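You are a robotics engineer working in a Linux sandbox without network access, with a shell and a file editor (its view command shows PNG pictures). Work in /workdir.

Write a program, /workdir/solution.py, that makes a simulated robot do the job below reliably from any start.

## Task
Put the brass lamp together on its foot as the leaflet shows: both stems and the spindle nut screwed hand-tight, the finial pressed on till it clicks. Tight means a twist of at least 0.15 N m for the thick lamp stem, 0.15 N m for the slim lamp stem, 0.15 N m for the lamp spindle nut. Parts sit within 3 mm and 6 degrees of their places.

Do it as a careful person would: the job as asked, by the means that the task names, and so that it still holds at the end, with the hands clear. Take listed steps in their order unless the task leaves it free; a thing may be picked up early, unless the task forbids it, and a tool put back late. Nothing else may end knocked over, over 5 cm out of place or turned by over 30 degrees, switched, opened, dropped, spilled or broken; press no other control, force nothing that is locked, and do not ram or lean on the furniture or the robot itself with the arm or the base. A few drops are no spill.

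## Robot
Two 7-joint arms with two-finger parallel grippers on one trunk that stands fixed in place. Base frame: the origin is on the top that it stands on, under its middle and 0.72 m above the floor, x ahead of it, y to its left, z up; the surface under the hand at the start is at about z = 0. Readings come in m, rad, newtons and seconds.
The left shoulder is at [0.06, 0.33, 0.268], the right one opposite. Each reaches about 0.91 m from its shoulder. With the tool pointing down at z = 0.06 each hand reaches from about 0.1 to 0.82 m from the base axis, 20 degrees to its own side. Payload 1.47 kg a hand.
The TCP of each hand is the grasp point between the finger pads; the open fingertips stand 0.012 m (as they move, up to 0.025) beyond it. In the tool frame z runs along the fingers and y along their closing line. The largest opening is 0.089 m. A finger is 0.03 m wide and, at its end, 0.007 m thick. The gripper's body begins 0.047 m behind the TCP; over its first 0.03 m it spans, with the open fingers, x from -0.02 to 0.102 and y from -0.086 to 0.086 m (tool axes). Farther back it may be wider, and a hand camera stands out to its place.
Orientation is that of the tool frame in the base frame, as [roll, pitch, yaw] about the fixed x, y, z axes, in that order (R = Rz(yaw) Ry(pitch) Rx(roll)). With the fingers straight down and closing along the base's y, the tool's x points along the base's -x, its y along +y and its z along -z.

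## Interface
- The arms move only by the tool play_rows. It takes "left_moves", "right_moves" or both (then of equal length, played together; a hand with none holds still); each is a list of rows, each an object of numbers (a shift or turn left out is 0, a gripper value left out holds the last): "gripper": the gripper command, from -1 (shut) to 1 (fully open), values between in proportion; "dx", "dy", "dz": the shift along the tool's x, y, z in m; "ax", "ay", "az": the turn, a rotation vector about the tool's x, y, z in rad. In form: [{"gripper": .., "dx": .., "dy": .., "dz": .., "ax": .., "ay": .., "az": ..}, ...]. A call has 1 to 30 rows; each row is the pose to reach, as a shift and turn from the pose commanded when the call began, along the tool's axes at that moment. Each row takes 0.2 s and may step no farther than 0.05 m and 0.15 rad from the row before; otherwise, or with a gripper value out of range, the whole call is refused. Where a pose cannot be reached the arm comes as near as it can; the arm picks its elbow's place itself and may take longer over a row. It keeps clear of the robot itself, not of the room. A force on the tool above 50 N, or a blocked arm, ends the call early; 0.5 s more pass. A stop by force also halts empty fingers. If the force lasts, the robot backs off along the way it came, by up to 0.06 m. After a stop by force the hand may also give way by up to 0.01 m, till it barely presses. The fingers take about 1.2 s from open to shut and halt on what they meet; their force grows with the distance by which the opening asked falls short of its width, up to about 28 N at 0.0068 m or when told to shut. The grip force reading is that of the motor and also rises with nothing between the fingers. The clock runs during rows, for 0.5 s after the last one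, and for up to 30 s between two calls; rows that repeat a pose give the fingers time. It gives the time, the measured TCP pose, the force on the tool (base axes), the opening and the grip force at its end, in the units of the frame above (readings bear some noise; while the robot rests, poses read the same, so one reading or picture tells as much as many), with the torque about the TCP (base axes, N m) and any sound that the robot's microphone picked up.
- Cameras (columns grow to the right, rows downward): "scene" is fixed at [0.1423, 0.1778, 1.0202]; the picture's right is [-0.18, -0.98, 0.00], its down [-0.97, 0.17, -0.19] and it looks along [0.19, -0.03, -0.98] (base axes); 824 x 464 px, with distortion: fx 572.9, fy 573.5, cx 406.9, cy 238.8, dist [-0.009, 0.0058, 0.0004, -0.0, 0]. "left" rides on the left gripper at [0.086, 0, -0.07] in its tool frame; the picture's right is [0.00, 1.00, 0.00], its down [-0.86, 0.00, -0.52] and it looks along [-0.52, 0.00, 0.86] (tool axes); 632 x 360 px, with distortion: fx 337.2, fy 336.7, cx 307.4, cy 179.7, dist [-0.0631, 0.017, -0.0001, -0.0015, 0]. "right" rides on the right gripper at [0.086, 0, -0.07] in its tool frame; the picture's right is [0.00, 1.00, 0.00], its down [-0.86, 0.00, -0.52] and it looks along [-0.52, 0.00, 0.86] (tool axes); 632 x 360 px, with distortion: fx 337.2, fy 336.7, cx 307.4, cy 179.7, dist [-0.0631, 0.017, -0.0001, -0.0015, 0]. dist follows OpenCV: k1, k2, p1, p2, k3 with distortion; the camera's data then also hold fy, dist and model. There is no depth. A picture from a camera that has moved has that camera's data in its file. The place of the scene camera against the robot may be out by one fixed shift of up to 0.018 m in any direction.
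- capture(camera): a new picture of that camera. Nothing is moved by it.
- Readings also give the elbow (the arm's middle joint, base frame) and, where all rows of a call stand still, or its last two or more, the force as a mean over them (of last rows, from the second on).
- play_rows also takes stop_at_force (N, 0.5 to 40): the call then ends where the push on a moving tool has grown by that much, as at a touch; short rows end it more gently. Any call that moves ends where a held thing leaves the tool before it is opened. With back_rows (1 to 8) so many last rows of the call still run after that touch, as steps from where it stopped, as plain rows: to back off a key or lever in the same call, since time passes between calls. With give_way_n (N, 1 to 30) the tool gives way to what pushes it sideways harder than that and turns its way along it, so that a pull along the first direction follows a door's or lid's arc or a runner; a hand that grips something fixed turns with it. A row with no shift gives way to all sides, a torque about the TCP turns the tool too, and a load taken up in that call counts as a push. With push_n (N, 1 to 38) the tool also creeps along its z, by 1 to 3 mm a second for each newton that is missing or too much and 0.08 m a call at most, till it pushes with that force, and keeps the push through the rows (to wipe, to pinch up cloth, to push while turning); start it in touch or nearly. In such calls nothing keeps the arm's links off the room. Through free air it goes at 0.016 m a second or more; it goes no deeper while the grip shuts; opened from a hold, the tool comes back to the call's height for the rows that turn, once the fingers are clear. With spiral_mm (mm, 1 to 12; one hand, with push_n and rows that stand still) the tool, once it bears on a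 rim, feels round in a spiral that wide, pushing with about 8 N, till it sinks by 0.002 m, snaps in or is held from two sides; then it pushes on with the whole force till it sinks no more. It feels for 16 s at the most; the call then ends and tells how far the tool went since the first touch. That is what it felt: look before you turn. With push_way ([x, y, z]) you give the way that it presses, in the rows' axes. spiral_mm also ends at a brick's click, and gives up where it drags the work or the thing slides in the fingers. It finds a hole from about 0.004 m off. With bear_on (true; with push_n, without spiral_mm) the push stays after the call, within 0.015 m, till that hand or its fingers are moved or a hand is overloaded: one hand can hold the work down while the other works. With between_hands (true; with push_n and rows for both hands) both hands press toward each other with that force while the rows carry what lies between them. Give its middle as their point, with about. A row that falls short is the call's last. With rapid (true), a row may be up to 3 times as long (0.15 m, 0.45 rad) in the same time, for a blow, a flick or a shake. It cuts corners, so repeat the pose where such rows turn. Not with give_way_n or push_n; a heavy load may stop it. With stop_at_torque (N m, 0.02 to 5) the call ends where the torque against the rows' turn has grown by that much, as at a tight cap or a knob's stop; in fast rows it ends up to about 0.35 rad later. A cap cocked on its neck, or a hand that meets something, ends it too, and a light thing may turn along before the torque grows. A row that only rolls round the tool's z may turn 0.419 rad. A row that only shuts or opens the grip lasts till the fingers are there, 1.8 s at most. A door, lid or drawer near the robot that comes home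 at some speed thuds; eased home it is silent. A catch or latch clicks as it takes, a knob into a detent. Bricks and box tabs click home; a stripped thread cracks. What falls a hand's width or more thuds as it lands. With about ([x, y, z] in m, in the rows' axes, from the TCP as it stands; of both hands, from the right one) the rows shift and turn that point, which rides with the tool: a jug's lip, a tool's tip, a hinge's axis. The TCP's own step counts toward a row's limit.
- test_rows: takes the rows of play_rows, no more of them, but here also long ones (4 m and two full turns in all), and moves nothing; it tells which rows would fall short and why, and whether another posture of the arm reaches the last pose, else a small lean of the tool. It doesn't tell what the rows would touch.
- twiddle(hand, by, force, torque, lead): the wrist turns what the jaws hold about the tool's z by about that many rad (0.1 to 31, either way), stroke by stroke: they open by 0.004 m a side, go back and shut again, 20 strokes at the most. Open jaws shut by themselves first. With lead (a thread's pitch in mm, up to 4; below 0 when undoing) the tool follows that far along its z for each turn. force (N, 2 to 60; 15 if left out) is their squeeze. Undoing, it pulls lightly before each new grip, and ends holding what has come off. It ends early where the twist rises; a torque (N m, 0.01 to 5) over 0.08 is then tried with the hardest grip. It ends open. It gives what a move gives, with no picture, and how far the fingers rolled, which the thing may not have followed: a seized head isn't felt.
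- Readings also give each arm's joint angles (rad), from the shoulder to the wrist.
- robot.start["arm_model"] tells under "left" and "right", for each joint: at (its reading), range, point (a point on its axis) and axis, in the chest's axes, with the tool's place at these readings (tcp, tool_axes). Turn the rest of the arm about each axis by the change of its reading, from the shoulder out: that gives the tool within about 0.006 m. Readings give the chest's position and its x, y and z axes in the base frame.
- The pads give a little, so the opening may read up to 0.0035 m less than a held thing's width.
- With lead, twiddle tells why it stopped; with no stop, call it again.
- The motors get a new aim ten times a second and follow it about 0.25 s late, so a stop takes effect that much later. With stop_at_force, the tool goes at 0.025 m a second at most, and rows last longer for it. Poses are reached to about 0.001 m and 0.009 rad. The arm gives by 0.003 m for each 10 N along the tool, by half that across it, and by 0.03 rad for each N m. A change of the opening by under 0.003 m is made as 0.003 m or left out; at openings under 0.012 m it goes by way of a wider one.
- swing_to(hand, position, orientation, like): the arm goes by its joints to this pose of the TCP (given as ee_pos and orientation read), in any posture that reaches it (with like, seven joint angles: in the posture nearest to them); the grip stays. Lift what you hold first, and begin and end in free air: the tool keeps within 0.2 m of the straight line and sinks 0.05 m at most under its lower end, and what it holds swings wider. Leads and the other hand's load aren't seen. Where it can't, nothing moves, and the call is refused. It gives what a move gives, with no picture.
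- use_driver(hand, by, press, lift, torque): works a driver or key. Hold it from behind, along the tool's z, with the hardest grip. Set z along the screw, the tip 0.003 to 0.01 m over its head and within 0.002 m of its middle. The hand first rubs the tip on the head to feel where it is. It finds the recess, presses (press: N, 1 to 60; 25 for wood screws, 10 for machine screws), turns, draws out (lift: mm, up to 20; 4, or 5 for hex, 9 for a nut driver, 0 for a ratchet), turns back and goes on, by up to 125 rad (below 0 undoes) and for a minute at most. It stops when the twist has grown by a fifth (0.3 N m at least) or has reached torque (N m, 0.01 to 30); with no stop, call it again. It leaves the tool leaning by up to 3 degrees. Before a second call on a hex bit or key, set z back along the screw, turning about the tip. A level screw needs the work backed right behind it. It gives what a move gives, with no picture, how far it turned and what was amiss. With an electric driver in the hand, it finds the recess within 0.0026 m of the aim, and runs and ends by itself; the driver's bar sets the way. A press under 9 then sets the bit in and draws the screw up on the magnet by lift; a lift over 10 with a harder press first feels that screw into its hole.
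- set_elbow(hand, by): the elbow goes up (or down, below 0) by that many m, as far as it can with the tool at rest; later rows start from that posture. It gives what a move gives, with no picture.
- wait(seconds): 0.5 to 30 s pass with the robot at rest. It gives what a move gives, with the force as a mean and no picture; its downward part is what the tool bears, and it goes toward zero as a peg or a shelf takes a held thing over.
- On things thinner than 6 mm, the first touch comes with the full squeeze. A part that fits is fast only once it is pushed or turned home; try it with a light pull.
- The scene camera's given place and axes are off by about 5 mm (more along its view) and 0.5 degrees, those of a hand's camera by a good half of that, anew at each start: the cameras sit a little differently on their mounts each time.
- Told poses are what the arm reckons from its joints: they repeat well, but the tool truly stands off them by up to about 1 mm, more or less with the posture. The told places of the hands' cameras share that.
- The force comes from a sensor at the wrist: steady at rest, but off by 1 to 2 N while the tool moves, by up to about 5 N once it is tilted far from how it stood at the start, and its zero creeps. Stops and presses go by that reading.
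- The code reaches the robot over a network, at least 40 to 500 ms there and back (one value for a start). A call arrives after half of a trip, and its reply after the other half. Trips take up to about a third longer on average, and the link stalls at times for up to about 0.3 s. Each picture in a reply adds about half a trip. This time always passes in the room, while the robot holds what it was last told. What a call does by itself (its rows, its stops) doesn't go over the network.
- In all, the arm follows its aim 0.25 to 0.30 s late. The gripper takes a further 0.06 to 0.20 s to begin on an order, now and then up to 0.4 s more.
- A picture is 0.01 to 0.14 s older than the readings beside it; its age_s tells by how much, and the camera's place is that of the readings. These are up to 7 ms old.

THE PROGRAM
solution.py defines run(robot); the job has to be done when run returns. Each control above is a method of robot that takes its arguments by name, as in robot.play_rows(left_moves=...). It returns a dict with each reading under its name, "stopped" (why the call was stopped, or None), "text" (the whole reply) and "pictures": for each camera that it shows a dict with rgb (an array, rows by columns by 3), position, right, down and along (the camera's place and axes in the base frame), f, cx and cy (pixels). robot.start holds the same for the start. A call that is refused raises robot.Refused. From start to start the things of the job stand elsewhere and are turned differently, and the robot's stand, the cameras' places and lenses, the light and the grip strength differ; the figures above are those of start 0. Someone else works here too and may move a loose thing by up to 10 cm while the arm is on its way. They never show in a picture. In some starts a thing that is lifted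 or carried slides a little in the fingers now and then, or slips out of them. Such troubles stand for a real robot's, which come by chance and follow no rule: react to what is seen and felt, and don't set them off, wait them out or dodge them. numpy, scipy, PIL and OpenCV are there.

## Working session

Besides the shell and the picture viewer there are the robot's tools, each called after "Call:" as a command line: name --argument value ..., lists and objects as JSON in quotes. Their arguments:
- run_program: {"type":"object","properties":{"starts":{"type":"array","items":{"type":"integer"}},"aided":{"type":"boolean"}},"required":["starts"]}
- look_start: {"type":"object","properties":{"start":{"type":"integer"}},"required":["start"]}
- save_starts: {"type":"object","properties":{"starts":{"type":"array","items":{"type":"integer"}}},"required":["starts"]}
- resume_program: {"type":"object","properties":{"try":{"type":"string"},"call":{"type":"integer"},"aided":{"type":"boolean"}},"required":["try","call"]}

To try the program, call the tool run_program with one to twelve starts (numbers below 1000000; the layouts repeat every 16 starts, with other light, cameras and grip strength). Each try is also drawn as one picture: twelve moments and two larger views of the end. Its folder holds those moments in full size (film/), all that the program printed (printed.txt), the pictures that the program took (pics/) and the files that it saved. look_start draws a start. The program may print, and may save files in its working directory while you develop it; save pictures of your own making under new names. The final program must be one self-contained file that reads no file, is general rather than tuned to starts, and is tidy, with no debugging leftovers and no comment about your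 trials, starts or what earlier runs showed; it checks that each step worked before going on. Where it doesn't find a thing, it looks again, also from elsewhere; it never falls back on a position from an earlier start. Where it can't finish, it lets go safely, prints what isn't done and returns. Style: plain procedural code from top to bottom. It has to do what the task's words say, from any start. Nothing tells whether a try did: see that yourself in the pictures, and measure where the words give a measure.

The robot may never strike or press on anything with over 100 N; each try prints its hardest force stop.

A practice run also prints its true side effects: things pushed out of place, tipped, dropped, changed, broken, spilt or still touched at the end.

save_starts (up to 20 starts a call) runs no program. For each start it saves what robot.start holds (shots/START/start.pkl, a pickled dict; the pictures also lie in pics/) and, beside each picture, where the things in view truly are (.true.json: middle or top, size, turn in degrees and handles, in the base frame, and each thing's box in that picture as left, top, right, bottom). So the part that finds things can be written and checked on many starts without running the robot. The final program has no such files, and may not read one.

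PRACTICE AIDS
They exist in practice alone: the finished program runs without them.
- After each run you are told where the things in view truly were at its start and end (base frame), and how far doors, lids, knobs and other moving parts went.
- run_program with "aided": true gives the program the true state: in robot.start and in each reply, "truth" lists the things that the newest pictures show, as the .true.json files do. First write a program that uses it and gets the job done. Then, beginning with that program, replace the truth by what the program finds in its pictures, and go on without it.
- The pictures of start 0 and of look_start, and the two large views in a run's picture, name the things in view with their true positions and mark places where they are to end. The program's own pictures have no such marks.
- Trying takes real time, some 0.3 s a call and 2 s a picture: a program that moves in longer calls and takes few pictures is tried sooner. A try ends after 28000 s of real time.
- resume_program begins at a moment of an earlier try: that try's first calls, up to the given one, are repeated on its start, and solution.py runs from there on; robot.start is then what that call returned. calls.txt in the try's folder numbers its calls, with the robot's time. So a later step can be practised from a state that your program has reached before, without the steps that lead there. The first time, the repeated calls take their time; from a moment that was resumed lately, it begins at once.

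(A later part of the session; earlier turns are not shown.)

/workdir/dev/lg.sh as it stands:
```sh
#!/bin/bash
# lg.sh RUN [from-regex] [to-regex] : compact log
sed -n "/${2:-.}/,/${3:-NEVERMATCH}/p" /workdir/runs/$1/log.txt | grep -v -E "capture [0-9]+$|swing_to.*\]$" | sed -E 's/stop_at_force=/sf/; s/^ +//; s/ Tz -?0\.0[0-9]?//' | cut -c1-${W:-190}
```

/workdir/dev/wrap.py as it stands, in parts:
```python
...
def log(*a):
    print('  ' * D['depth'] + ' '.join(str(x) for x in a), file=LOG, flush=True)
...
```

```bash
cd /workdir; W=170 dev/lg.sh 022_start147 "> put_on dish" "> put_on thick" | sed -n '/> seat/,$p'; echo; grep -h "spiral_mm" runs/02[012]*/log.txt | cut -c1-260 | sed 's/^ *//'
```

```text
> seat
93 t208 7xdx-0.5,dy1e+02 sf15 [300.9 223.7 111.1] F -0.5 0.2 -1.8 w26.5/27.1 h40.1
94 t210 5xdx0.8,dz20 sf4 [302.3 223.3 91.0] F -0.2 0.2 -2.1 w26.5/27.2 h20.0
95 t212 28xdx-0.65,dz28 sf3 [302.1 223.7 84.5] F -0.5 -0.2 -1.7 w26.5/27.4 h13.5 STOP 8: force
96 t215 1x push_n=8 spiral_mm=4 [302.5 223.6 71.0] F -0.5 0.0 -1.5 w26.5/26.6 h0.0 stops so far: 1, the hardest at 50 N STOP 1: the force on the tool passed its limit at 
< seat True gap 0.0 truth [301.0 224.0 50.0] tilt 0
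97 t216 1xgripper-0.26 [302.6 223.6 71.0] F -0.5 0.2 0.1 w32.8/0.0 h-6.0 stops so far: 1, the hardest at 50 N
98 t218 3xdz-35 [302.6 223.8 106.7] F -0.4 0.3 -0.3 w32.8/0.0 stops so far: 1, the hardest at 50 N
< put_on None
> put_on thick stem

217 t373 1x push_n=8 spiral_mm=4 [302.0 174.6 105.3] F 0.9 0.0 -2.6 Tz -0.03 w32.8/27.0 h4.8 the left tool went since the first touch: [0.0011, -0.0003, -0.004] STOP 1: it sank and bears again, or is held from two sides
208 t348 1x push_n=8 spiral_mm=4 [302.9 175.2 105.7] F 1.1 -1.0 -2.0 Tz 0.0 w32.8/27.6 h4.8 the left tool went since the first touch: [0.0025, 0.001, -0.0041] STOP 1: it sank and bears again, or is held from two sides
251 t540 1x push_n=8 spiral_mm=4 [304.1 175.0 133.0] F 0.0 0.6 0.1 Tz -0.01 w39.7/27.7 h-0.6 the left tool went since the first touch: [0.0049, -0.0003, -0.0394] STOP 1: it sank and bears again, or is held from two sides
309 t645 1x push_n=8 spiral_mm=4 [302.1 175.1 169.6] F -0.3 4.0 0.7 Tz 0.0 w24.3/23.7 h6.2 the left tool went since the first touch: [0.0037, 0.0, -0.004] STOP 1: it sank and bears again, or is held from two sides
409 t922 1x push_n=8 spiral_mm=4 [302.2 175.7 224.9] F -6.3 0.0 5.7 Tz -0.03 w24.8/27.2 h6.6 the left tool went since the first touch: [0.0023, 0.0013, -0.002]
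508 t1247 1x push_n=8 spiral_mm=4 [304.5 159.0 243.3] F -0.4 0.6 0.2 Tz 0.0 w25.9/27.8 h-0.1 the left tool went since the first touch: [0.0008, -0.0026, -0.0085] STOP 1: it sank and bears again, or is held from two sides
109 t191 1x push_n=8 spiral_mm=4 [301.9 225.4 71.4] F -0.4 0.3 -1.7 Tz 0.0 w26.5/21.7 h0.3 the left tool went since the first touch: [-0.0001, 0.0008, 0.0003] STOP 1: it sank and bears again, or is held from two sides
191 t450 1x push_n=8 spiral_mm=4 [301.0 226.8 131.7] F 1.5 -3.8 -2.1 Tz 0.0 w38.0/24.4 h-1.5 the left tool went since the first touch: [-0.0009, 0.0017, -0.0007] STOP 1: it sank and bears again, or is held from two sides
211 t482 1x push_n=8 spiral_mm=4 [300.3 225.4 150.4] F 0.5 0.2 -1.8 Tz 0.01 w50.8/26.2 h-0.7 the left tool went since the first touch: [-0.0003, 0.0008, -0.0171] STOP 1: it sank and bears again, or is held from two sides
250 t554 1x push_n=8 spiral_mm=4 [301.0 225.6 169.1] F -1.5 2.5 1.1 Tz 0.01 w24.8/17.6 h4.5 the left tool went since the first touch: [0.0, 0.0009, -0.0024] STOP 1: it sank and bears again, or is held from two sides
311 t772 1x push_n=8 spiral_mm=4 [291.6 220.3 193.8] F 5.0 6.1 4.1 Tz 0.03 w79.2/18.2 h-5.5 the left tool went since the first touch: [0.0001, -0.0018, -0.0046]
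136 t232 1x push_n=8 spiral_mm=4 [301.5 226.1 71.2] F -1.6 0.9 -1.5 Tz 0.01 w26.9/26.6 h-0.5 the left tool went since the first touch: [0.0, 0.0016, 0.0001] STOP 1: it sank and bears again, or is held from two sides
174 t299 1x push_n=8 spiral_mm=4 [299.3 225.3 105.0] F 1.6 -1.4 -2.9 Tz 0.02 w32.6/23.4 h4.5 the left tool went since the first touch: [0.0, 0.0006, -0.004] STOP 1: it sank and bears again, or is held from two sides
228 t484 1x push_n=8 spiral_mm=4 [301.0 224.0 133.2] F -0.3 -0.5 -2.2 Tz 0.01 w38.1/27.8 h-0.8 the left tool went since the first touch: [-0.0004, -0.0014, -0.0378] STOP 1: it sank and bears again, or is held from two sides
248 t518 1x push_n=8 spiral_mm=4 [300.0 223.0 151.4] F 3.5 1.2 -1.4 Tz 0.01 w49.9/27.5 h-0.4 the left tool went since the first touch: [-0.0026, -0.0014, 0.0001] STOP 1: it sank and bears again, or is held from two sides
156 t252 1x push_n=8 spiral_mm=4 [302.3 227.2 71.4] F -0.8 0.0 0.1 Tz 0.0 w25.6/27.0 h-0.3 the left tool went since the first touch: [0.0006, 0.0019, -0.0001] STOP 1: it sank and bears again, or is held from two sides
194 t316 1x push_n=8 spiral_mm=4 [303.2 226.5 106.0] F 0.3 0.3 -2.9 Tz 0.01 w31.9/27.2 h5.1 the left tool went since the first touch: [0.0014, 0.0008, -0.0037] STOP 1: it sank and bears again, or is held from two sides
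239 t520 1x push_n=8 spiral_mm=4 [300.3 224.8 131.8] F -0.9 0.5 0.5 Tz 0.0 w37.9/23.7 h-1.7 the left tool went since the first touch: [0.0, -0.002, -0.0012] STOP 1: it sank and bears again, or is held from two sides
73 t139 1x push_n=8 spiral_mm=4 [301.9 225.1 71.0] F 0.2 0.0 0.9 Tz -0.01 w26.6/27.1 h-0.0 the left tool went since the first touch: [0.0009, -0.001, 0.0] STOP 1: it sank and bears again, or is held from two sides
111 t205 1x push_n=8 spiral_mm=4 [303.2 225.2 105.1] F 0.9 -0.6 -1.9 Tz -0.01 w32.9/27.4 h4.7 the left tool went since the first touch: [0.0024, -0.0005, -0.0041] STOP 1: it sank and bears again, or is held from two sides
154 t379 1x push_n=8 spiral_mm=4 [304.0 226.1 132.1] F 0.4 -0.1 -1.3 Tz 0.01 w38.1/25.4 h-1.1 the left tool went since the first touch: [0.0032, -0.0004, -0.0393] STOP 1: it sank and bears again, or is held from two sides
305 t735 1x push_n=8 spiral_mm=4 [300.5 228.1 224.3] F 3.9 2.6 7.7 Tz 0.03 w24.4/26.3 h5.4 the left tool went since the first touch: [-0.0018, 0.0003, -0.0026]
380 t1022 1x push_n=8 spiral_mm=4 [301.2 227.8 243.3] F 0.4 0.0 0.9 Tz 0.02 w26.6/27.4 h-1.1 the left tool went since the first touch: [0.0012, -0.0026, -0.0091] STOP 1: it sank and bears again, or is held from two sides
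128 t219 1x push_n=8 spiral_mm=4 [303.7 323.1 70.6] F -1.9 3.2 5.3 Tz 0.03 w26.8/21.7 h-0.5 the left tool went since the first touch: [0.0001, -0.0016, 0.0]
184 t312 1x push_n=8 spiral_mm=4 [299.6 325.9 105.2] F 0.2 0.5 -3.5 Tz 0.0 w32.8/27.2 h4.8 the left tool went since the first touch: [-0.0019, 0.0027, -0.0002] STOP 1: it sank and bears again, or is held from two sides
332 t656 1x push_n=8 spiral_mm=4 [298.3 326.6 169.0] F -1.3 -2.2 -0.1 Tz 0.0 w24.5/17.9 h4.6 the left tool went since the first touch: [-0.0003, -0.001, -0.0025] STOP 1: it sank and bears again, or is held from two sides
402 t888 1x push_n=8 spiral_mm=4 [300.1 327.3 227.9] F -0.9 -3.8 6.9 Tz 0.01 w24.8/26.7 h8.5 the left tool went since the first touch: [0.0, 0.0, -0.0001]
406 t909 1x push_n=8 spiral_mm=4 [301.5 327.2 228.4] F -2.4 0.8 7.2 Tz 0.01 w23.9/26.1 h9.0 the left tool went since the first touch: [0.0001, -0.0001, -0.0002]
409 t929 1x push_n=8 spiral_mm=4 [301.9 327.2 228.3] F -3.1 -4.0 9.6 Tz -0.01 w23.9/26.0 h8.9 the left tool went since the first touch: [0.0002, 0.0, -0.0002]
412 t948 1x push_n=8 spiral_mm=4 [301.8 326.9 228.2] F -0.3 -0.4 6.9 Tz 0.02 w23.9/25.9 h8.8 the left tool went since the first touch: [0.0001, -0.0001, -0.0002]
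415 t968 1x push_n=8 spiral_mm=4 [301.7 326.6 228.1] F -1.3 -4.1 7.6 Tz 0.0 w23.9/26.1 h8.7 the left tool went since the first touch: [0.0001, 0.0, -0.0002]
181 t306 1x push_n=8 spiral_mm=4 [301.2 224.8 71.6] F 0.5 1.1 -1.8 Tz 0.01 w25.7/26.5 h0.2 the left tool went since the first touch: [0.0015, 0.0024, -0.0148] STOP 1: it sank and bears again, or is held from two sides
219 t373 1x push_n=8 spiral_mm=4 [300.3 224.4 105.3] F 2.5 -0.4 -2.3 Tz 0.01 w32.9/26.6 h4.5 the left tool went since the first touch: [-0.0001, 0.0016, -0.004] STOP 1: it sank and bears again, or is held from two sides
263 t559 1x push_n=8 spiral_mm=4 [301.9 224.0 131.8] F -0.1 1.4 0.1 Tz 0.03 w38.1/25.1 h-2.2 the left tool went since the first touch: [0.0033, 0.001, -0.0397] STOP 1: it sank and bears again, or is held from two sides
283 t590 1x push_n=8 spiral_mm=4 [300.8 223.5 151.0] F 0.6 1.0 -2.0 Tz 0.03 w52.1/27.8 h-0.9 the left tool went since the first touch: [0.0008, 0.0005, -0.0172] STOP 1: it sank and bears again, or is held from two sides
321 t660 1x push_n=8 spiral_mm=4 [300.0 224.1 168.2] F -0.3 3.5 0.1 Tz 0.02 w24.8/27.8 h4.4 the left tool went since the first touch: [-0.0004, 0.0012, -0.003] STOP 1: it sank and bears again, or is held from two sides
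260 t616 1x push_n=8 spiral_mm=4 [301.7 324.7 168.9] F -1.3 3.9 -0.3 Tz 0.03 w24.8/25.3 h5.4 the left tool went since the first touch: [0.0016, 0.0015, -0.0039] STOP 1: it sank and bears again, or is held from two sides
312 t807 1x push_n=8 spiral_mm=4 [310.7 330.9 197.5] F -1.2 0.2 0.9 Tz 0.01 w79.6/27.3 h-0.7 the left tool went since the first touch: [-0.0002, 0.0007, -0.0134] STOP 1: it sank and bears again, or is held from two sides
364 t914 1x push_n=8 spiral_mm=4 [303.2 324.9 224.5] F 1.9 -2.3 5.0 Tz 0.01 w23.9/25.4 h5.8 the left tool went since the first touch: [-0.0001, 0.0001, -0.0007]
450 t1260 1x push_n=8 spiral_mm=4 [304.2 325.6 242.8] F -1.5 -0.2 6.6 Tz 0.02 w26.5/27.4 h-0.8 the left tool went since the first touch: [0.0003, 0.0005, -0.0002]
89 t175 1x push_n=8 spiral_mm=4 [303.0 174.3 72.0] F 0.0 -0.9 -1.7 Tz 0.01 w26.5/27.4 h0.3 the left tool went since the first touch: [-0.0006, -0.0011, 0.0002] STOP 1: it sank and bears again, or is held from two sides
177 t444 1x push_n=8 spiral_mm=4 [300.6 174.4 132.8] F -0.2 0.6 0.2 Tz 0.0 w37.8/27.3 h-0.6 the left tool went since the first touch: [-0.0009, -0.0012, -0.0379] STOP 1: it sank and bears again, or is held from two sides
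237 t554 1x push_n=8 spiral_mm=4 [302.7 174.7 167.9] F 0.8 -0.5 -1.6 Tz 0.0 w25.7/27.5 h4.8 the left tool went since the first touch: [0.0005, -0.0006, -0.0025] STOP 1: it sank and bears again, or is held from two sides
277 t729 1x push_n=8 spiral_mm=4 [298.0 185.6 198.1] F -0.1 -0.2 0.1 Tz -0.01 w79.6/27.5 h-1.1 the left tool went since the first touch: [-0.0007, -0.0004, -0.0144] STOP 1: it sank and bears again, or is held from two sides
317 t810 1x push_n=8 spiral_mm=4 [302.2 176.3 225.3] F 0.3 -8.0 6.9 Tz 0.02 w25.0/26.7 h6.6 the left tool went since the first touch: [-0.0001, -0.0001, -0.0022]
393 t1098 1x push_n=8 spiral_mm=4 [302.8 177.0 243.6] F 1.2 0.1 1.6 Tz 0.01 w26.9/26.9 h-0.2 the left tool went since the first touch: [-0.0007, -0.0004, -0.0078] STOP 1: it sank and bears again, or is held from two sides
106 t202 1x push_n=8 spiral_mm=4 [303.0 176.6 105.6] F 0.2 -0.2 -2.7 Tz -0.03 w32.0/26.4 h5.4 the left tool went since the first touch: [-0.0004, 0.0016, -0.0001] STOP 1: it sank and bears again, or is held from two sides
155 t405 1x push_n=8 spiral_mm=4 [300.9 178.1 132.2] F 0.7 -0.2 0.3 Tz -0.01 w39.8/26.4 h-1.5 the left tool went since the first touch: [0.0004, 0.0012, -0.0011] STOP 1: it sank and bears again, or is held from two sides
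224 t516 1x push_n=8 spiral_mm=4 [300.6 180.5 148.8] F -0.4 2.9 -1.0 Tz 0.01 w49.1/22.9 h-1.2 the left tool went since the first touch: [0.0003, 0.003, -0.0008] STOP 1: it sank and bears again, or is held from two sides
285 t622 1x push_n=8 spiral_mm=4 [301.6 177.1 167.6] F 0.8 1.1 0.1 Tz -0.01 w25.7/27.2 h4.7 the left tool went since the first touch: [0.0022, -0.0017, -0.0041] STOP 1: it sank and bears again, or is held from two sides
347 t859 1x push_n=8 spiral_mm=4 [303.8 168.2 197.9] F 0.7 0.0 1.0 Tz -0.01 w79.6/21.7 h-1.1 the left tool went since the first touch: [0.0016, -0.0012, -0.0154] STOP 1: it sank and bears again, or is held from two sides
388 t942 1x push_n=8 spiral_mm=4 [300.1 176.8 225.4] F -2.8 -1.9 5.9 Tz 0.03 w24.2/25.9 h6.8 the left tool went since the first touch: [-0.0002, -0.0011, -0.0016]
463 t1219 1x push_n=8 spiral_mm=4 [299.8 176.6 242.6] F 0.2 -0.2 0.9 Tz 0.0 w26.5/27.1 h-0.6 the left tool went since the first touch: [0.0021, -0.0017, -0.0087] STOP 1: it sank and bears again, or is held from two sides
104 t204 1x push_n=8 spiral_mm=4 [301.2 223.3 104.6] F -1.3 -2.3 -1.6 Tz -0.02 w32.3/27.8 h4.9 the left tool went since the first touch: [-0.0007, -0.0009, 0.0] STOP 1: it sank and bears again, or is held from two sides
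156 t415 1x push_n=8 spiral_mm=4 [300.3 226.1 133.0] F -1.0 -1.1 -0.5 Tz 0.0 w38.0/24.6 h-0.7 the left tool went since the first touch: [0.0005, 0.0015, -0.0001] STOP 1: it sank and bears again, or is held from two sides
215 t524 1x push_n=8 spiral_mm=4 [300.4 224.9 168.2] F -3.1 -0.5 0.5 Tz -0.01 w25.1/27.0 h4.4 the left tool went since the first touch: [0.0009, 0.0008, -0.0024] STOP 1: it sank and bears again, or is held from two sides
371 t1047 1x push_n=8 spiral_mm=4 [298.6 226.0 245.7] F 0.1 0.3 0.5 Tz 0.0 w26.2/25.8 h1.4 the left tool went since the first touch: [0.0004, 0.0002, -0.0055] STOP 1: it sank and bears again, or is held from two sides
112 t205 1x push_n=8 spiral_mm=4 [302.5 223.9 106.9] F -1.4 -4.0 -2.2 Tz 0.01 w31.5/27.7 h7.0 the left tool went since the first touch: [-0.0007, -0.0015, 0.0] STOP 1: it sank and bears again, or is held from two sides
158 t410 1x push_n=8 spiral_mm=4 [302.8 226.7 131.6] F 0.5 -0.1 -0.3 Tz 0.01 w38.1/24.5 h-2.2 the left tool went since the first touch: [0.0012, 0.0006, -0.0017] STOP 1: it sank and bears again, or is held from two sides
178 t444 1x push_n=8 spiral_mm=4 [303.1 225.7 150.6] F 0.4 0.5 -1.5 Tz 0.0 w50.7/27.8 h-0.1 the left tool went since the first touch: [0.001, -0.0006, -0.0174] STOP 1: it sank and bears again, or is held from two sides
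104 t196 1x push_n=8 spiral_mm=4 [299.9 224.1 104.7] F 1.3 -0.9 -2.8 Tz 0.02 w31.9/27.7 h4.6 the left tool went since the first touch: [-0.0024, -0.0002, -0.0002] STOP 1: it sank and bears again, or is held from two sides
153 t400 1x push_n=8 spiral_mm=4 [301.4 224.3 133.0] F -0.8 -0.1 0.2 Tz -0.01 w37.9/24.9 h-0.4 the left tool went since the first touch: [0.0004, 0.0008, -0.0374] STOP 1: it sank and bears again, or is held from two sides
174 t435 1x push_n=8 spiral_mm=4 [299.8 223.8 150.6] F 0.2 -0.6 -2.1 Tz 0.0 w51.6/28.0 h-0.2 the left tool went since the first touch: [-0.0011, 0.0008, -0.0174] STOP 1: it sank and bears again, or is held from two sides
214 t506 1x push_n=8 spiral_mm=4 [298.7 223.5 167.7] F -1.8 0.2 0.9 Tz 0.0 w24.8/25.5 h4.5 the left tool went since the first touch: [0.0002, 0.0009, -0.0029] STOP 1: it sank and bears again, or is held from two sides
73 t159 1x push_n=8 spiral_mm=4 [300.0 326.6 71.0] F -2.6 3.4 7.6 Tz -0.02 w25.5/22.5 h-0.1 the left tool went since the first touch: [-0.0037, 0.0011, 0.0]
114 t236 1x push_n=8 spiral_mm=4 [296.4 327.4 105.1] F 0.5 0.3 -3.7 Tz -0.02 w32.7/27.1 h4.8 the left tool went since the first touch: [-0.0011, 0.0006, -0.0002] STOP 1: it sank and bears again, or is held from two sides
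197 t482 1x push_n=8 spiral_mm=4 [296.8 326.8 133.5] F 3.0 0.5 -2.6 Tz 0.01 w38.0/25.1 h-0.6 the left tool went since the first touch: [-0.0018, -0.0007, -0.0001] STOP 1: it sank and bears again, or is held from two sides
317 t809 1x push_n=8 spiral_mm=4 [297.9 318.1 196.8] F 8.4 2.5 5.0 Tz -0.09 w79.0/21.4 h-2.4 the left tool went since the first touch: [-0.0066, -0.0035, -0.004]
360 t900 1x push_n=8 spiral_mm=4 [293.2 329.5 225.0] F 5.6 -2.6 5.7 Tz -0.01 w24.3/25.9 h7.1 the left tool went since the first touch: [-0.0012, 0.0005, -0.0002]
424 t1161 1x push_n=8 spiral_mm=4 [293.9 329.7 242.5] F -0.2 -1.1 0.3 Tz 0.01 w25.8/25.9 h0.0 the left tool went since the first touch: [-0.0024, 0.0001, -0.0086] STOP 1: it sank and bears again, or is held from two sides
< truncated lines 82-96 >
...k and bears again, or is held from two sides
505 t1257 1x push_n=8 spiral_mm=4 [300.6 224.6 242.8] F -1.0 0.2 8.6 Tz -0.01 w26.0/26.8 h-0.4 the left tool went since the first touch: [0.0006, 0.0, 0.0]
69 t137 1x push_n=8 spiral_mm=4 [304.7 226.1 71.3] F -0.6 0.5 0.6 Tz 0.0 w26.8/26.7 h0.2 the left tool went since the first touch: [0.0005, -0.0002, -0.0001] STOP 1: it sank and bears again, or is held from two sides
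109 t211 1x push_n=8 spiral_mm=4 [303.1 225.9 105.2] F 0.6 0.2 -2.7 Tz 0.03 w32.0/26.1 h5.0 the left tool went since the first touch: [0.0017, -0.0009, -0.004] STOP 1: it sank and bears again, or is held from two sides
228 t551 1x push_n=8 spiral_mm=4 [301.5 227.0 167.7] F 0.8 -5.6 -1.7 Tz 0.01 w24.8/26.8 h4.8 the left tool went since the first touch: [0.0009, 0.001, -0.002] STOP 1: it sank and bears again, or is held from two sides
372 t1079 1x push_n=8 spiral_mm=4 [300.8 227.6 242.1] F -0.3 -0.3 0.8 Tz 0.01 w26.0/26.2 h-0.7 the left tool went since the first touch: [0.0001, -0.0006, -0.0069] STOP 1: it sank and bears again, or is held from two sides
144 t289 1x push_n=8 spiral_mm=4 [305.8 175.1 104.6] F 1.8 6.0 6.9 Tz -0.02 w31.9/26.3 h4.6 the left tool went since the first touch: [0.0042, 0.0003, -0.0007]
193 t486 1x push_n=8 spiral_mm=4 [305.0 176.3 132.6] F 0.5 0.0 -0.2 Tz 0.0 w39.6/27.1 h-1.8 the left tool went since the first touch: [0.0008, 0.001, -0.0007] STOP 1: it sank and bears again, or is held from two sides
272 t634 1x push_n=8 spiral_mm=4 [305.3 174.0 169.8] F 0.7 2.3 -0.6 Tz -0.02 w24.5/16.9 h5.6 the left tool went since the first touch: [0.0001, -0.0001, -0.0001] STOP 1: it sank and bears again, or is held from two sides
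412 t1142 1x push_n=8 spiral_mm=4 [303.2 174.6 243.5] F -0.5 0.0 0.3 Tz -0.01 w26.4/21.3 h-0.3 the left tool went since the first touch: [0.0003, 0.0011, -0.0077] STOP 1: it sank and bears again, or is held from two sides
93 t164 1x push_n=8 spiral_mm=4 [304.3 224.7 71.5] F -0.2 0.3 -1.6 Tz 0.01 w26.7/21.5 h-0.6 the left tool went since the first touch: [-0.0006, 0.0007, -0.0131] STOP 1: it sank and bears again, or is held from two sides
132 t232 1x push_n=8 spiral_mm=4 [300.5 223.2 104.8] F 0.3 -0.4 -2.8 Tz 0.03 w32.5/27.4 h4.7 the left tool went since the first touch: [-0.0006, 0.0004, -0.0026] STOP 1: it sank and bears again, or is held from two sides
200 t448 1x push_n=8 spiral_mm=4 [301.2 223.8 150.3] F -0.2 -0.2 -1.7 Tz 0.01 w51.2/27.5 h-0.3 the left tool went since the first touch: [-0.0014, 0.0007, -0.0179] STOP 1: it sank and bears again, or is held from two sides
259 t547 1x push_n=8 spiral_mm=4 [299.4 223.4 168.3] F -1.8 2.7 0.4 Tz 0.0 w24.8/22.5 h3.9 the left tool went since the first touch: [0.0001, 0.0008, -0.0022] STOP 1: it sank and bears again, or is held from two sides
330 t763 1x push_n=8 spiral_mm=4 [311.7 228.5 199.8] F -0.5 -0.1 0.4 Tz 0.01 w79.3/17.4 h0.6 the left tool went since the first touch: [-0.0006, 0.0013, -0.0159] STOP 1: it sank and bears again, or is held from two sides
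94 t205 1x push_n=8 spiral_mm=4 [302.8 174.5 70.9] F -1.4 -2.3 4.6 Tz 0.03 w26.9/27.4 h-0.2 the left tool went since the first touch: [0.0012, 0.0006, -0.0001]
137 t285 1x push_n=8 spiral_mm=4 [301.6 173.2 105.2] F -1.2 -3.1 -2.5 Tz -0.01 w32.9/27.2 h4.9 the left tool went since the first touch: [-0.0009, -0.0007, -0.0001] STOP 1: it sank and bears again, or is held from two sides
190 t490 1x push_n=8 spiral_mm=4 [301.3 173.8 132.6] F -0.4 -0.3 0.3 Tz 0.03 w40.1/27.2 h-1.1 the left tool went since the first touch: [0.001, 0.0003, -0.0375] STOP 1: it sank and bears again, or is held from two sides
211 t533 1x push_n=8 spiral_mm=4 [301.2 174.4 150.5] F -1.2 -3.0 -1.1 Tz 0.02 w51.1/27.6 h-0.7 the left tool went since the first touch: [0.0001, 0.0018, -0.0001] STOP 1: it sank and bears again, or is held from two sides
252 t614 1x push_n=8 spiral_mm=4 [300.9 173.3 168.3] F -1.7 2.2 0.4 Tz 0.02 w25.7/27.5 h4.7 the left tool went since the first touch: [0.0006, 0.0005, -0.0022] STOP 1: it sank and bears again, or is held from two sides
289 t798 1x push_n=8 spiral_mm=4 [298.2 186.5 191.7] F -6.1 -5.0 4.8 Tz -0.03 w79.2/21.8 h-7.8 the left tool went since the first touch: [0.0009, 0.0036, -0.007]
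434 t1218 1x push_n=8 spiral_mm=4 [299.6 173.5 242.1] F -0.4 -1.2 -0.2 Tz 0.04 w26.4/27.4 h-0.6 the left tool went since the first touch: [-0.0003, 0.0003, -0.007] STOP 1: it sank and bears again, or is held from two sides
72 t133 1x push_n=8 spiral_mm=4 [301.0 176.7 71.2] F 0.0 -0.1 -1.8 Tz 0.01 w25.5/16.4 h-0.1 the left tool went since the first touch: [0.0001, 0.0015, -0.0001] STOP 1: it sank and bears again, or is held from two sides
111 t213 1x push_n=8 spiral_mm=4 [298.8 178.6 105.4] F 4.3 6.5 5.6 Tz 0.0 w31.8/25.2 h5.0 the left tool went since the first touch: [-0.003, 0.0038, -0.0007]
221 t504 1x push_n=8 spiral_mm=4 [297.2 181.9 149.9] F -1.1 -1.0 -0.9 Tz 0.03 w50.7/21.5 h-0.8 the left tool went since the first touch: [0.0005, 0.0028, -0.0002] STOP 1: it sank and bears again, or is held from two sides
262 t576 1x push_n=8 spiral_mm=4 [299.0 180.5 168.3] F -1.6 0.0 1.0 Tz 0.04 w25.5/27.1 h4.8 the left tool went since the first touch: [0.0014, 0.0004, -0.0028] STOP 1: it sank and bears again, or is held from two sides
393 t1069 1x push_n=8 spiral_mm=4 [297.1 180.2 242.7] F -4.3 8.1 8.9 Tz 0.04 w25.9/25.3 h-0.8 the left tool went since the first touch: [0.0005, -0.0003, -0.0004]
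96 t215 1x push_n=8 spiral_mm=4 [302.5 223.6 71.0] F -0.5 0.0 -1.5 Tz -0.02 w26.5/26.6 h0.0 stops so far: 1, the hardest at 50 N STOP 1: the force on the tool passed its limit at 50 N (the readings are from after the stop)
135 t297 1x push_n=8 spiral_mm=4 [301.1 223.3 105.1] F -0.2 -0.7 -2.6 Tz -0.02 w31.6/27.1 h5.0 the left tool went since the first touch: [-0.0007, -0.001, -0.0001] stops so far: 1, the hardest at 50 N STOP 1: it sank and bears again, or is held from two si
246 t643 1x push_n=8 spiral_mm=4 [300.9 224.6 169.2] F -2.7 -2.7 0.9 Tz 0.0 w24.6/27.5 h4.7 the left tool went since the first touch: [0.0002, 0.0013, -0.0026] stops so far: 1, the hardest at 50 N STOP 1: it sank and bears again, or is held from two sides
254 t694 1x push_n=8 spiral_mm=4 [309.7 228.0 198.0] F 0.0 -0.3 1.1 Tz 0.0 w79.6/21.6 h-1.0 the left tool went since the first touch: [0.0004, 0.0006, -0.0139] STOP 1: it sank and bears again, or is held from two sides
388 t1096 1x push_n=8 spiral_mm=4 [301.2 224.0 242.6] F -0.1 2.9 6.6 Tz 0.02 w26.0/22.1 h-0.6 the left tool went since the first touch: [0.0001, -0.0001, -0.0001]
192 t498 1x push_n=8 spiral_mm=4 [313.6 235.1 132.8] F -1.2 0.5 0.6 Tz -0.01 w39.5/27.2 h-0.5 the left tool went since the first touch: [0.0017, 0.0003, -0.0374] hardest press of base, trunk or arm so far: 52 N stops so far: 5 STOP 1: it sank and bears aga
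213 t538 1x push_n=8 spiral_mm=4 [312.1 236.7 150.2] F 0.1 -0.2 -0.8 Tz 0.0 w49.1/15.7 h-0.9 the left tool went since the first touch: [0.0005, 0.0023, -0.0009] hardest press of base, trunk or arm so far: 52 N stops so far: 5 STOP 1: it sank and bears agai
253 t608 1x push_n=8 spiral_mm=4 [312.6 236.4 168.4] F -0.7 -4.4 -0.1 Tz 0.01 w24.7/18.7 h4.7 the left tool went since the first touch: [0.0002, 0.0012, -0.0026] hardest press of base, trunk or arm so far: 52 N stops so far: 5 STOP 1: it sank and bears aga
348 t883 1x push_n=8 spiral_mm=4 [312.7 236.9 225.4] F -2.2 -0.9 7.2 Tz 0.01 w24.4/21.4 h7.2 the left tool went since the first touch: [0.0004, 0.0004, -0.0001] hardest press of base, trunk or arm so far: 52 N stops so far: 5
423 t1168 1x push_n=8 spiral_mm=4 [311.8 237.4 243.0] F 0.2 0.0 0.3 Tz 0.0 w26.5/26.9 h-0.4 the left tool went since the first touch: [0.0003, 0.0006, -0.0075] hardest press of base, trunk or arm so far: 52 N stops so far: 5 STOP 1: it sank and bears again
74 t151 1x push_n=8 spiral_mm=4 [301.3 224.9 71.2] F 0.0 0.3 -1.9 Tz 0.01 w26.7/27.3 h0.2 the left tool went since the first touch: [0.0001, 0.0017, -0.0133] STOP 1: it sank and bears again, or is held from two sides
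113 t224 1x push_n=8 spiral_mm=4 [302.2 224.8 105.8] F 1.7 2.2 -2.3 Tz 0.02 w31.9/26.6 h5.4 the left tool went since the first touch: [0.0, 0.0007, 0.0] STOP 1: it sank and bears again, or is held from two sides
161 t423 1x push_n=8 spiral_mm=4 [300.2 225.9 132.4] F -0.2 -0.6 -1.1 Tz 0.01 w39.7/27.3 h-0.5 the left tool went since the first touch: [-0.0001, 0.0017, -0.0002] STOP 1: it sank and bears again, or is held from two sides
181 t465 1x push_n=8 spiral_mm=4 [300.3 226.2 149.7] F 0.0 -0.5 -0.5 Tz 0.01 w49.6/27.1 h-0.4 the left tool went since the first touch: [0.0001, 0.0018, 0.0] STOP 1: it sank and bears again, or is held from two sides
220 t539 1x push_n=8 spiral_mm=4 [299.3 226.3 168.3] F -1.7 -3.2 0.5 Tz 0.04 w25.2/27.2 h5.0 the left tool went since the first touch: [0.0004, 0.0013, -0.0024] STOP 1: it sank and bears again, or is held from two sides
282 t777 1x push_n=8 spiral_mm=4 [284.4 220.9 198.5] F 7.1 3.0 6.1 Tz 0.03 w79.5/26.6 h-0.3 the left tool went since the first touch: [-0.0059, -0.0024, 0.0002]
344 t902 1x push_n=8 spiral_mm=4 [296.2 223.5 227.5] F 7.6 3.3 7.0 Tz 0.0 w24.1/26.7 h9.1 the left tool went since the first touch: [-0.004, -0.0006, 0.0009]
425 t1217 1x push_n=8 spiral_mm=4 [298.3 224.8 242.4] F 0.5 0.9 7.1 Tz 0.0 w26.7/26.9 h-0.7 the left tool went since the first touch: [0.0, 0.0, -0.0005]
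105 t212 1x push_n=8 spiral_mm=4 [300.9 224.2 104.9] F 1.2 -0.2 -2.3 Tz -0.02 w32.0/27.2 h4.7 the left tool went since the first touch: [-0.0004, -0.0006, -0.0001] STOP 1: it sank and bears again, or is held from two sides
213 t553 1x push_n=8 spiral_mm=4 [300.3 224.6 167.4] F 0.2 -3.9 -1.0 Tz 0.02 w25.5/27.2 h4.5 the left tool went since the first touch: [0.0, -0.0003, -0.0023] STOP 1: it sank and bears again, or is held from two sides
437 t1281 1x push_n=8 spiral_mm=4 [301.6 227.1 242.3] F -0.3 -1.0 7.1 Tz 0.0 w26.5/27.5 h-0.9 the left tool went since the first touch: [0.0001, 0.0004, -0.0001]
112 t204 1x push_n=8 spiral_mm=4 [301.4 224.5 105.1] F 0.0 -6.5 -2.8 Tz -0.03 w32.8/27.3 h4.9 the left tool went since the first touch: [-0.0008, -0.0013, 0.0] STOP 1: it sank and bears again, or is held from two sides
165 t412 1x push_n=8 spiral_mm=4 [301.2 224.4 133.4] F -0.1 0.3 0.4 Tz 0.01 w39.6/27.9 h-0.8 the left tool went since the first touch: [0.0006, -0.0013, -0.0371] STOP 1: it sank and bears again, or is held from two sides
242 t543 1x push_n=8 spiral_mm=4 [300.0 225.2 167.5] F -1.0 -3.1 0.7 Tz -0.02 w25.9/27.9 h4.3 the left tool went since the first touch: [-0.0003, -0.0005, -0.0025] STOP 1: it sank and bears again, or is held from two sides
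281 t723 1x push_n=8 spiral_mm=4 [308.2 230.2 192.6] F 1.0 0.6 0.3 Tz 0.01 w79.2/17.3 h-6.0 the left tool went since the first touch: [-0.0007, -0.0003, -0.0055] STOP 1: it sank and bears again, or is held from two sides
400 t1077 1x push_n=8 spiral_mm=4 [300.2 228.1 242.8] F 0.2 0.6 1.2 Tz 0.0 w25.9/27.3 h-0.6 the left tool went since the first touch: [-0.0004, -0.0003, -0.0069] STOP 1: it sank and bears again, or is held from two sides
72 t140 1x push_n=8 spiral_mm=4 [301.3 175.2 70.7] F -0.1 0.2 0.0 Tz 0.0 w25.5/25.5 h0.5 the left tool went since the first touch: [0.0002, -0.0005, -0.0001] STOP 1: it sank and bears again, or is held from two sides
112 t209 1x push_n=8 spiral_mm=4 [301.3 176.5 105.0] F 0.5 -5.1 -4.6 Tz -0.01 w31.9/26.2 h5.1 the left tool went since the first touch: [0.0002, 0.0015, -0.0003] STOP 1: it sank and bears again, or is held from two sides
220 t502 1x push_n=8 spiral_mm=4 [300.2 176.7 168.8] F -0.4 2.2 0.8 Tz 0.01 w24.4/27.3 h4.3 the left tool went since the first touch: [0.0005, -0.0003, 0.0] STOP 1: it sank and bears again, or is held from two sides
409 t1050 1x push_n=8 spiral_mm=4 [300.8 178.7 242.9] F -0.1 0.4 1.1 Tz -0.01 w26.8/27.0 h-0.8 the left tool went since the first touch: [-0.0001, -0.0004, -0.007] STOP 1: it sank and bears again, or is held from two sides
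74 t157 1x push_n=8 spiral_mm=4 [302.0 224.9 71.0] F 0.4 0.1 -1.6 Tz 0.01 w25.5/16.8 h-0.1 the left tool went since the first touch: [-0.0006, 0.0002, 0.0] STOP 1: it sank and bears again, or is held from two sides
162 t443 1x push_n=8 spiral_mm=4 [301.3 227.1 132.6] F -0.7 1.4 1.2 Tz 0.01 w38.0/20.7 h-0.9 the left tool went since the first touch: [-0.0002, -0.0012, -0.0004] STOP 1: it sank and bears again, or is held from two sides
456 t1267 1x push_n=8 spiral_mm=4 [301.5 228.7 242.9] F 1.1 2.1 7.8 Tz 0.01 w26.9/22.0 h-1.0 the left tool went since the first touch: [0.0002, 0.0001, -0.0005]
86 t198 1x push_n=8 spiral_mm=4 [302.6 225.9 71.0] F -0.5 7.3 8.5 Tz -0.03 w25.9/15.1 h-0.3 the left tool went since the first touch: [-0.0002, 0.0005, 0.0]
128 t280 1x push_n=8 spiral_mm=4 [302.0 225.9 105.4] F 0.7 -0.9 -3.0 Tz 0.03 w32.0/27.1 h5.4 the left tool went since the first touch: [-0.0004, -0.0008, 0.0] STOP 1: it sank and bears again, or is held from two sides
177 t484 1x push_n=8 spiral_mm=4 [302.1 228.8 132.2] F -1.2 -0.2 0.4 Tz 0.0 w38.0/22.9 h-2.2 the left tool went since the first touch: [-0.0004, 0.0014, -0.0015] STOP 1: it sank and bears again, or is held from two sides
198 t531 1x push_n=8 spiral_mm=4 [302.9 228.3 149.6] F -0.9 0.4 -1.6 Tz 0.01 w49.7/15.9 h-1.4 the left tool went since the first touch: [0.0008, 0.0002, -0.0011] STOP 1: it sank and bears again, or is held from two sides
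260 t654 1x push_n=8 spiral_mm=4 [300.6 228.7 167.5] F 0.2 1.9 0.1 Tz 0.03 w25.2/25.5 h4.5 the left tool went since the first touch: [-0.0007, -0.0009, -0.0026] STOP 1: it sank and bears again, or is held from two sides
427 t1204 1x push_n=8 spiral_mm=4 [301.6 229.0 242.9] F -1.4 0.9 1.4 Tz 0.01 w25.9/20.5 h-1.0 the left tool went since the first touch: [-0.0006, -0.0005, -0.0076] STOP 1: it sank and bears again, or is held from two sides
136 t246 1x push_n=8 spiral_mm=4 [298.0 324.2 104.0] F -0.4 -1.1 -2.1 Tz 0.0 w32.0/26.6 h4.4 the left tool went since the first touch: [-0.0038, -0.0011, -0.0004] STOP 1: it sank and bears again, or is held from two sides
266 t571 1x push_n=8 spiral_mm=4 [298.3 324.7 132.9] F -1.1 0.6 1.3 Tz 0.01 w37.8/27.5 h-0.2 the left tool went since the first touch: [0.0017, -0.0006, -0.0001] STOP 1: it sank and bears again, or is held from two sides
344 t705 1x push_n=8 spiral_mm=4 [294.5 323.7 170.5] F 2.5 -0.4 -1.4 Tz -0.01 w25.4/26.8 h7.2 the left tool went since the first touch: [-0.0028, -0.0015, 0.0008] STOP 1: it sank and bears again, or is held from two sides
443 t982 1x push_n=8 spiral_mm=4 [297.6 325.8 227.4] F 0.8 2.2 5.1 Tz 0.04 w24.6/25.2 h8.4 the left tool went since the first touch: [0.0003, -0.0001, 0.0005]
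503 t1225 1x push_n=8 spiral_mm=4 [297.7 326.6 243.2] F 0.1 0.5 0.5 Tz 0.02 w26.9/26.8 h-1.0 the left tool went since the first touch: [0.0017, -0.0016, -0.0091] STOP 1: it sank and bears again, or is held from two sides
```

```bash
cd /workdir; python3 - <<'E'
import glob,re,collections
W={'dish':27,'thick stem':31.6,'bead':38.5,'collar':51,'slim stem':25.2,'bowl':80,'nut':24.2,'finial':26}
H=collections.defaultdict(list)
for f in sorted(glob.glob('runs/02[012]*/log.txt')):
    name=None; cmd=None; w0=None
    for l in open(f):
        g=re.search(r'> take (.*)',l)
        if g: name=g[1].strip()
        g=re.search(r'plan_grip .* w (\d+) ',l)
        if g: w0=W[name] if name and abs(W[name]-int(g[1]))<1 else int(g[1])
        g=re.search(r'1xgripper([-\d.e]+) ',l)
        if g: cmd=(float(g[1])+1)/2*89
        if 'twiddle' in l: cmd=None
        g=re.search(r' w([\d.]+)/([\d.]+)',l)
        if g and cmd and w0 and abs(cmd-(w0-8))<1.2:
            w,F=float(g[1]),float(g[2])
            H[(round(w-w0),F>5)].append((name,f[9:17],F))
for k in sorted(H): print(k,len(H[k]),collections.Counter((n,r) for n,r,_ in H[k]).most_common(4) if len(H[k])<150 else '', min(x[2] for x in H[k]), max(x[2] for x in H[k]))
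E
```

```text
(-10, False) 2 [(('bead', 'start159'), 2)] 0.0 0.1
(-9, False) 5 [(('bead', 'start146'), 2), (('dish', 'start113'), 1), (('dish', 'start119'), 1), (('dish', 'start124'), 1)] 0.0 0.4
(-8, False) 17 [(('bowl', 'start158'), 2), (('bead', 'start159'), 2), (('dish', 'start114'), 1), (('nut', 'start114'), 1)] 0.0 0.4
(-7, False) 1 [(('nut', 'start133'), 1)] 0.1 0.1
(-5, True) 19 [(('thick stem', 'start149'), 19)] 15.8 17.0
(-4, True) 1 [(('thick stem', 'start124'), 1)] 16.2 16.2
(-2, True) 25 [(('dish', 'start135'), 9), (('dish', 'start155'), 7), (('collar', 'start129'), 5), (('dish', 'start154'), 2)] 15.7 25.5
(-1, True) 201  15.1 28.1
(0, True) 1935  16.1 28.4
(1, True) 1369  17.5 28.8
(2, True) 47 [(('bead', 'start144'), 13), (('bead', 'start146'), 6), (('bead', 'start116'), 5), (('bead', 'start118'), 5)] 24.2 28.1
```

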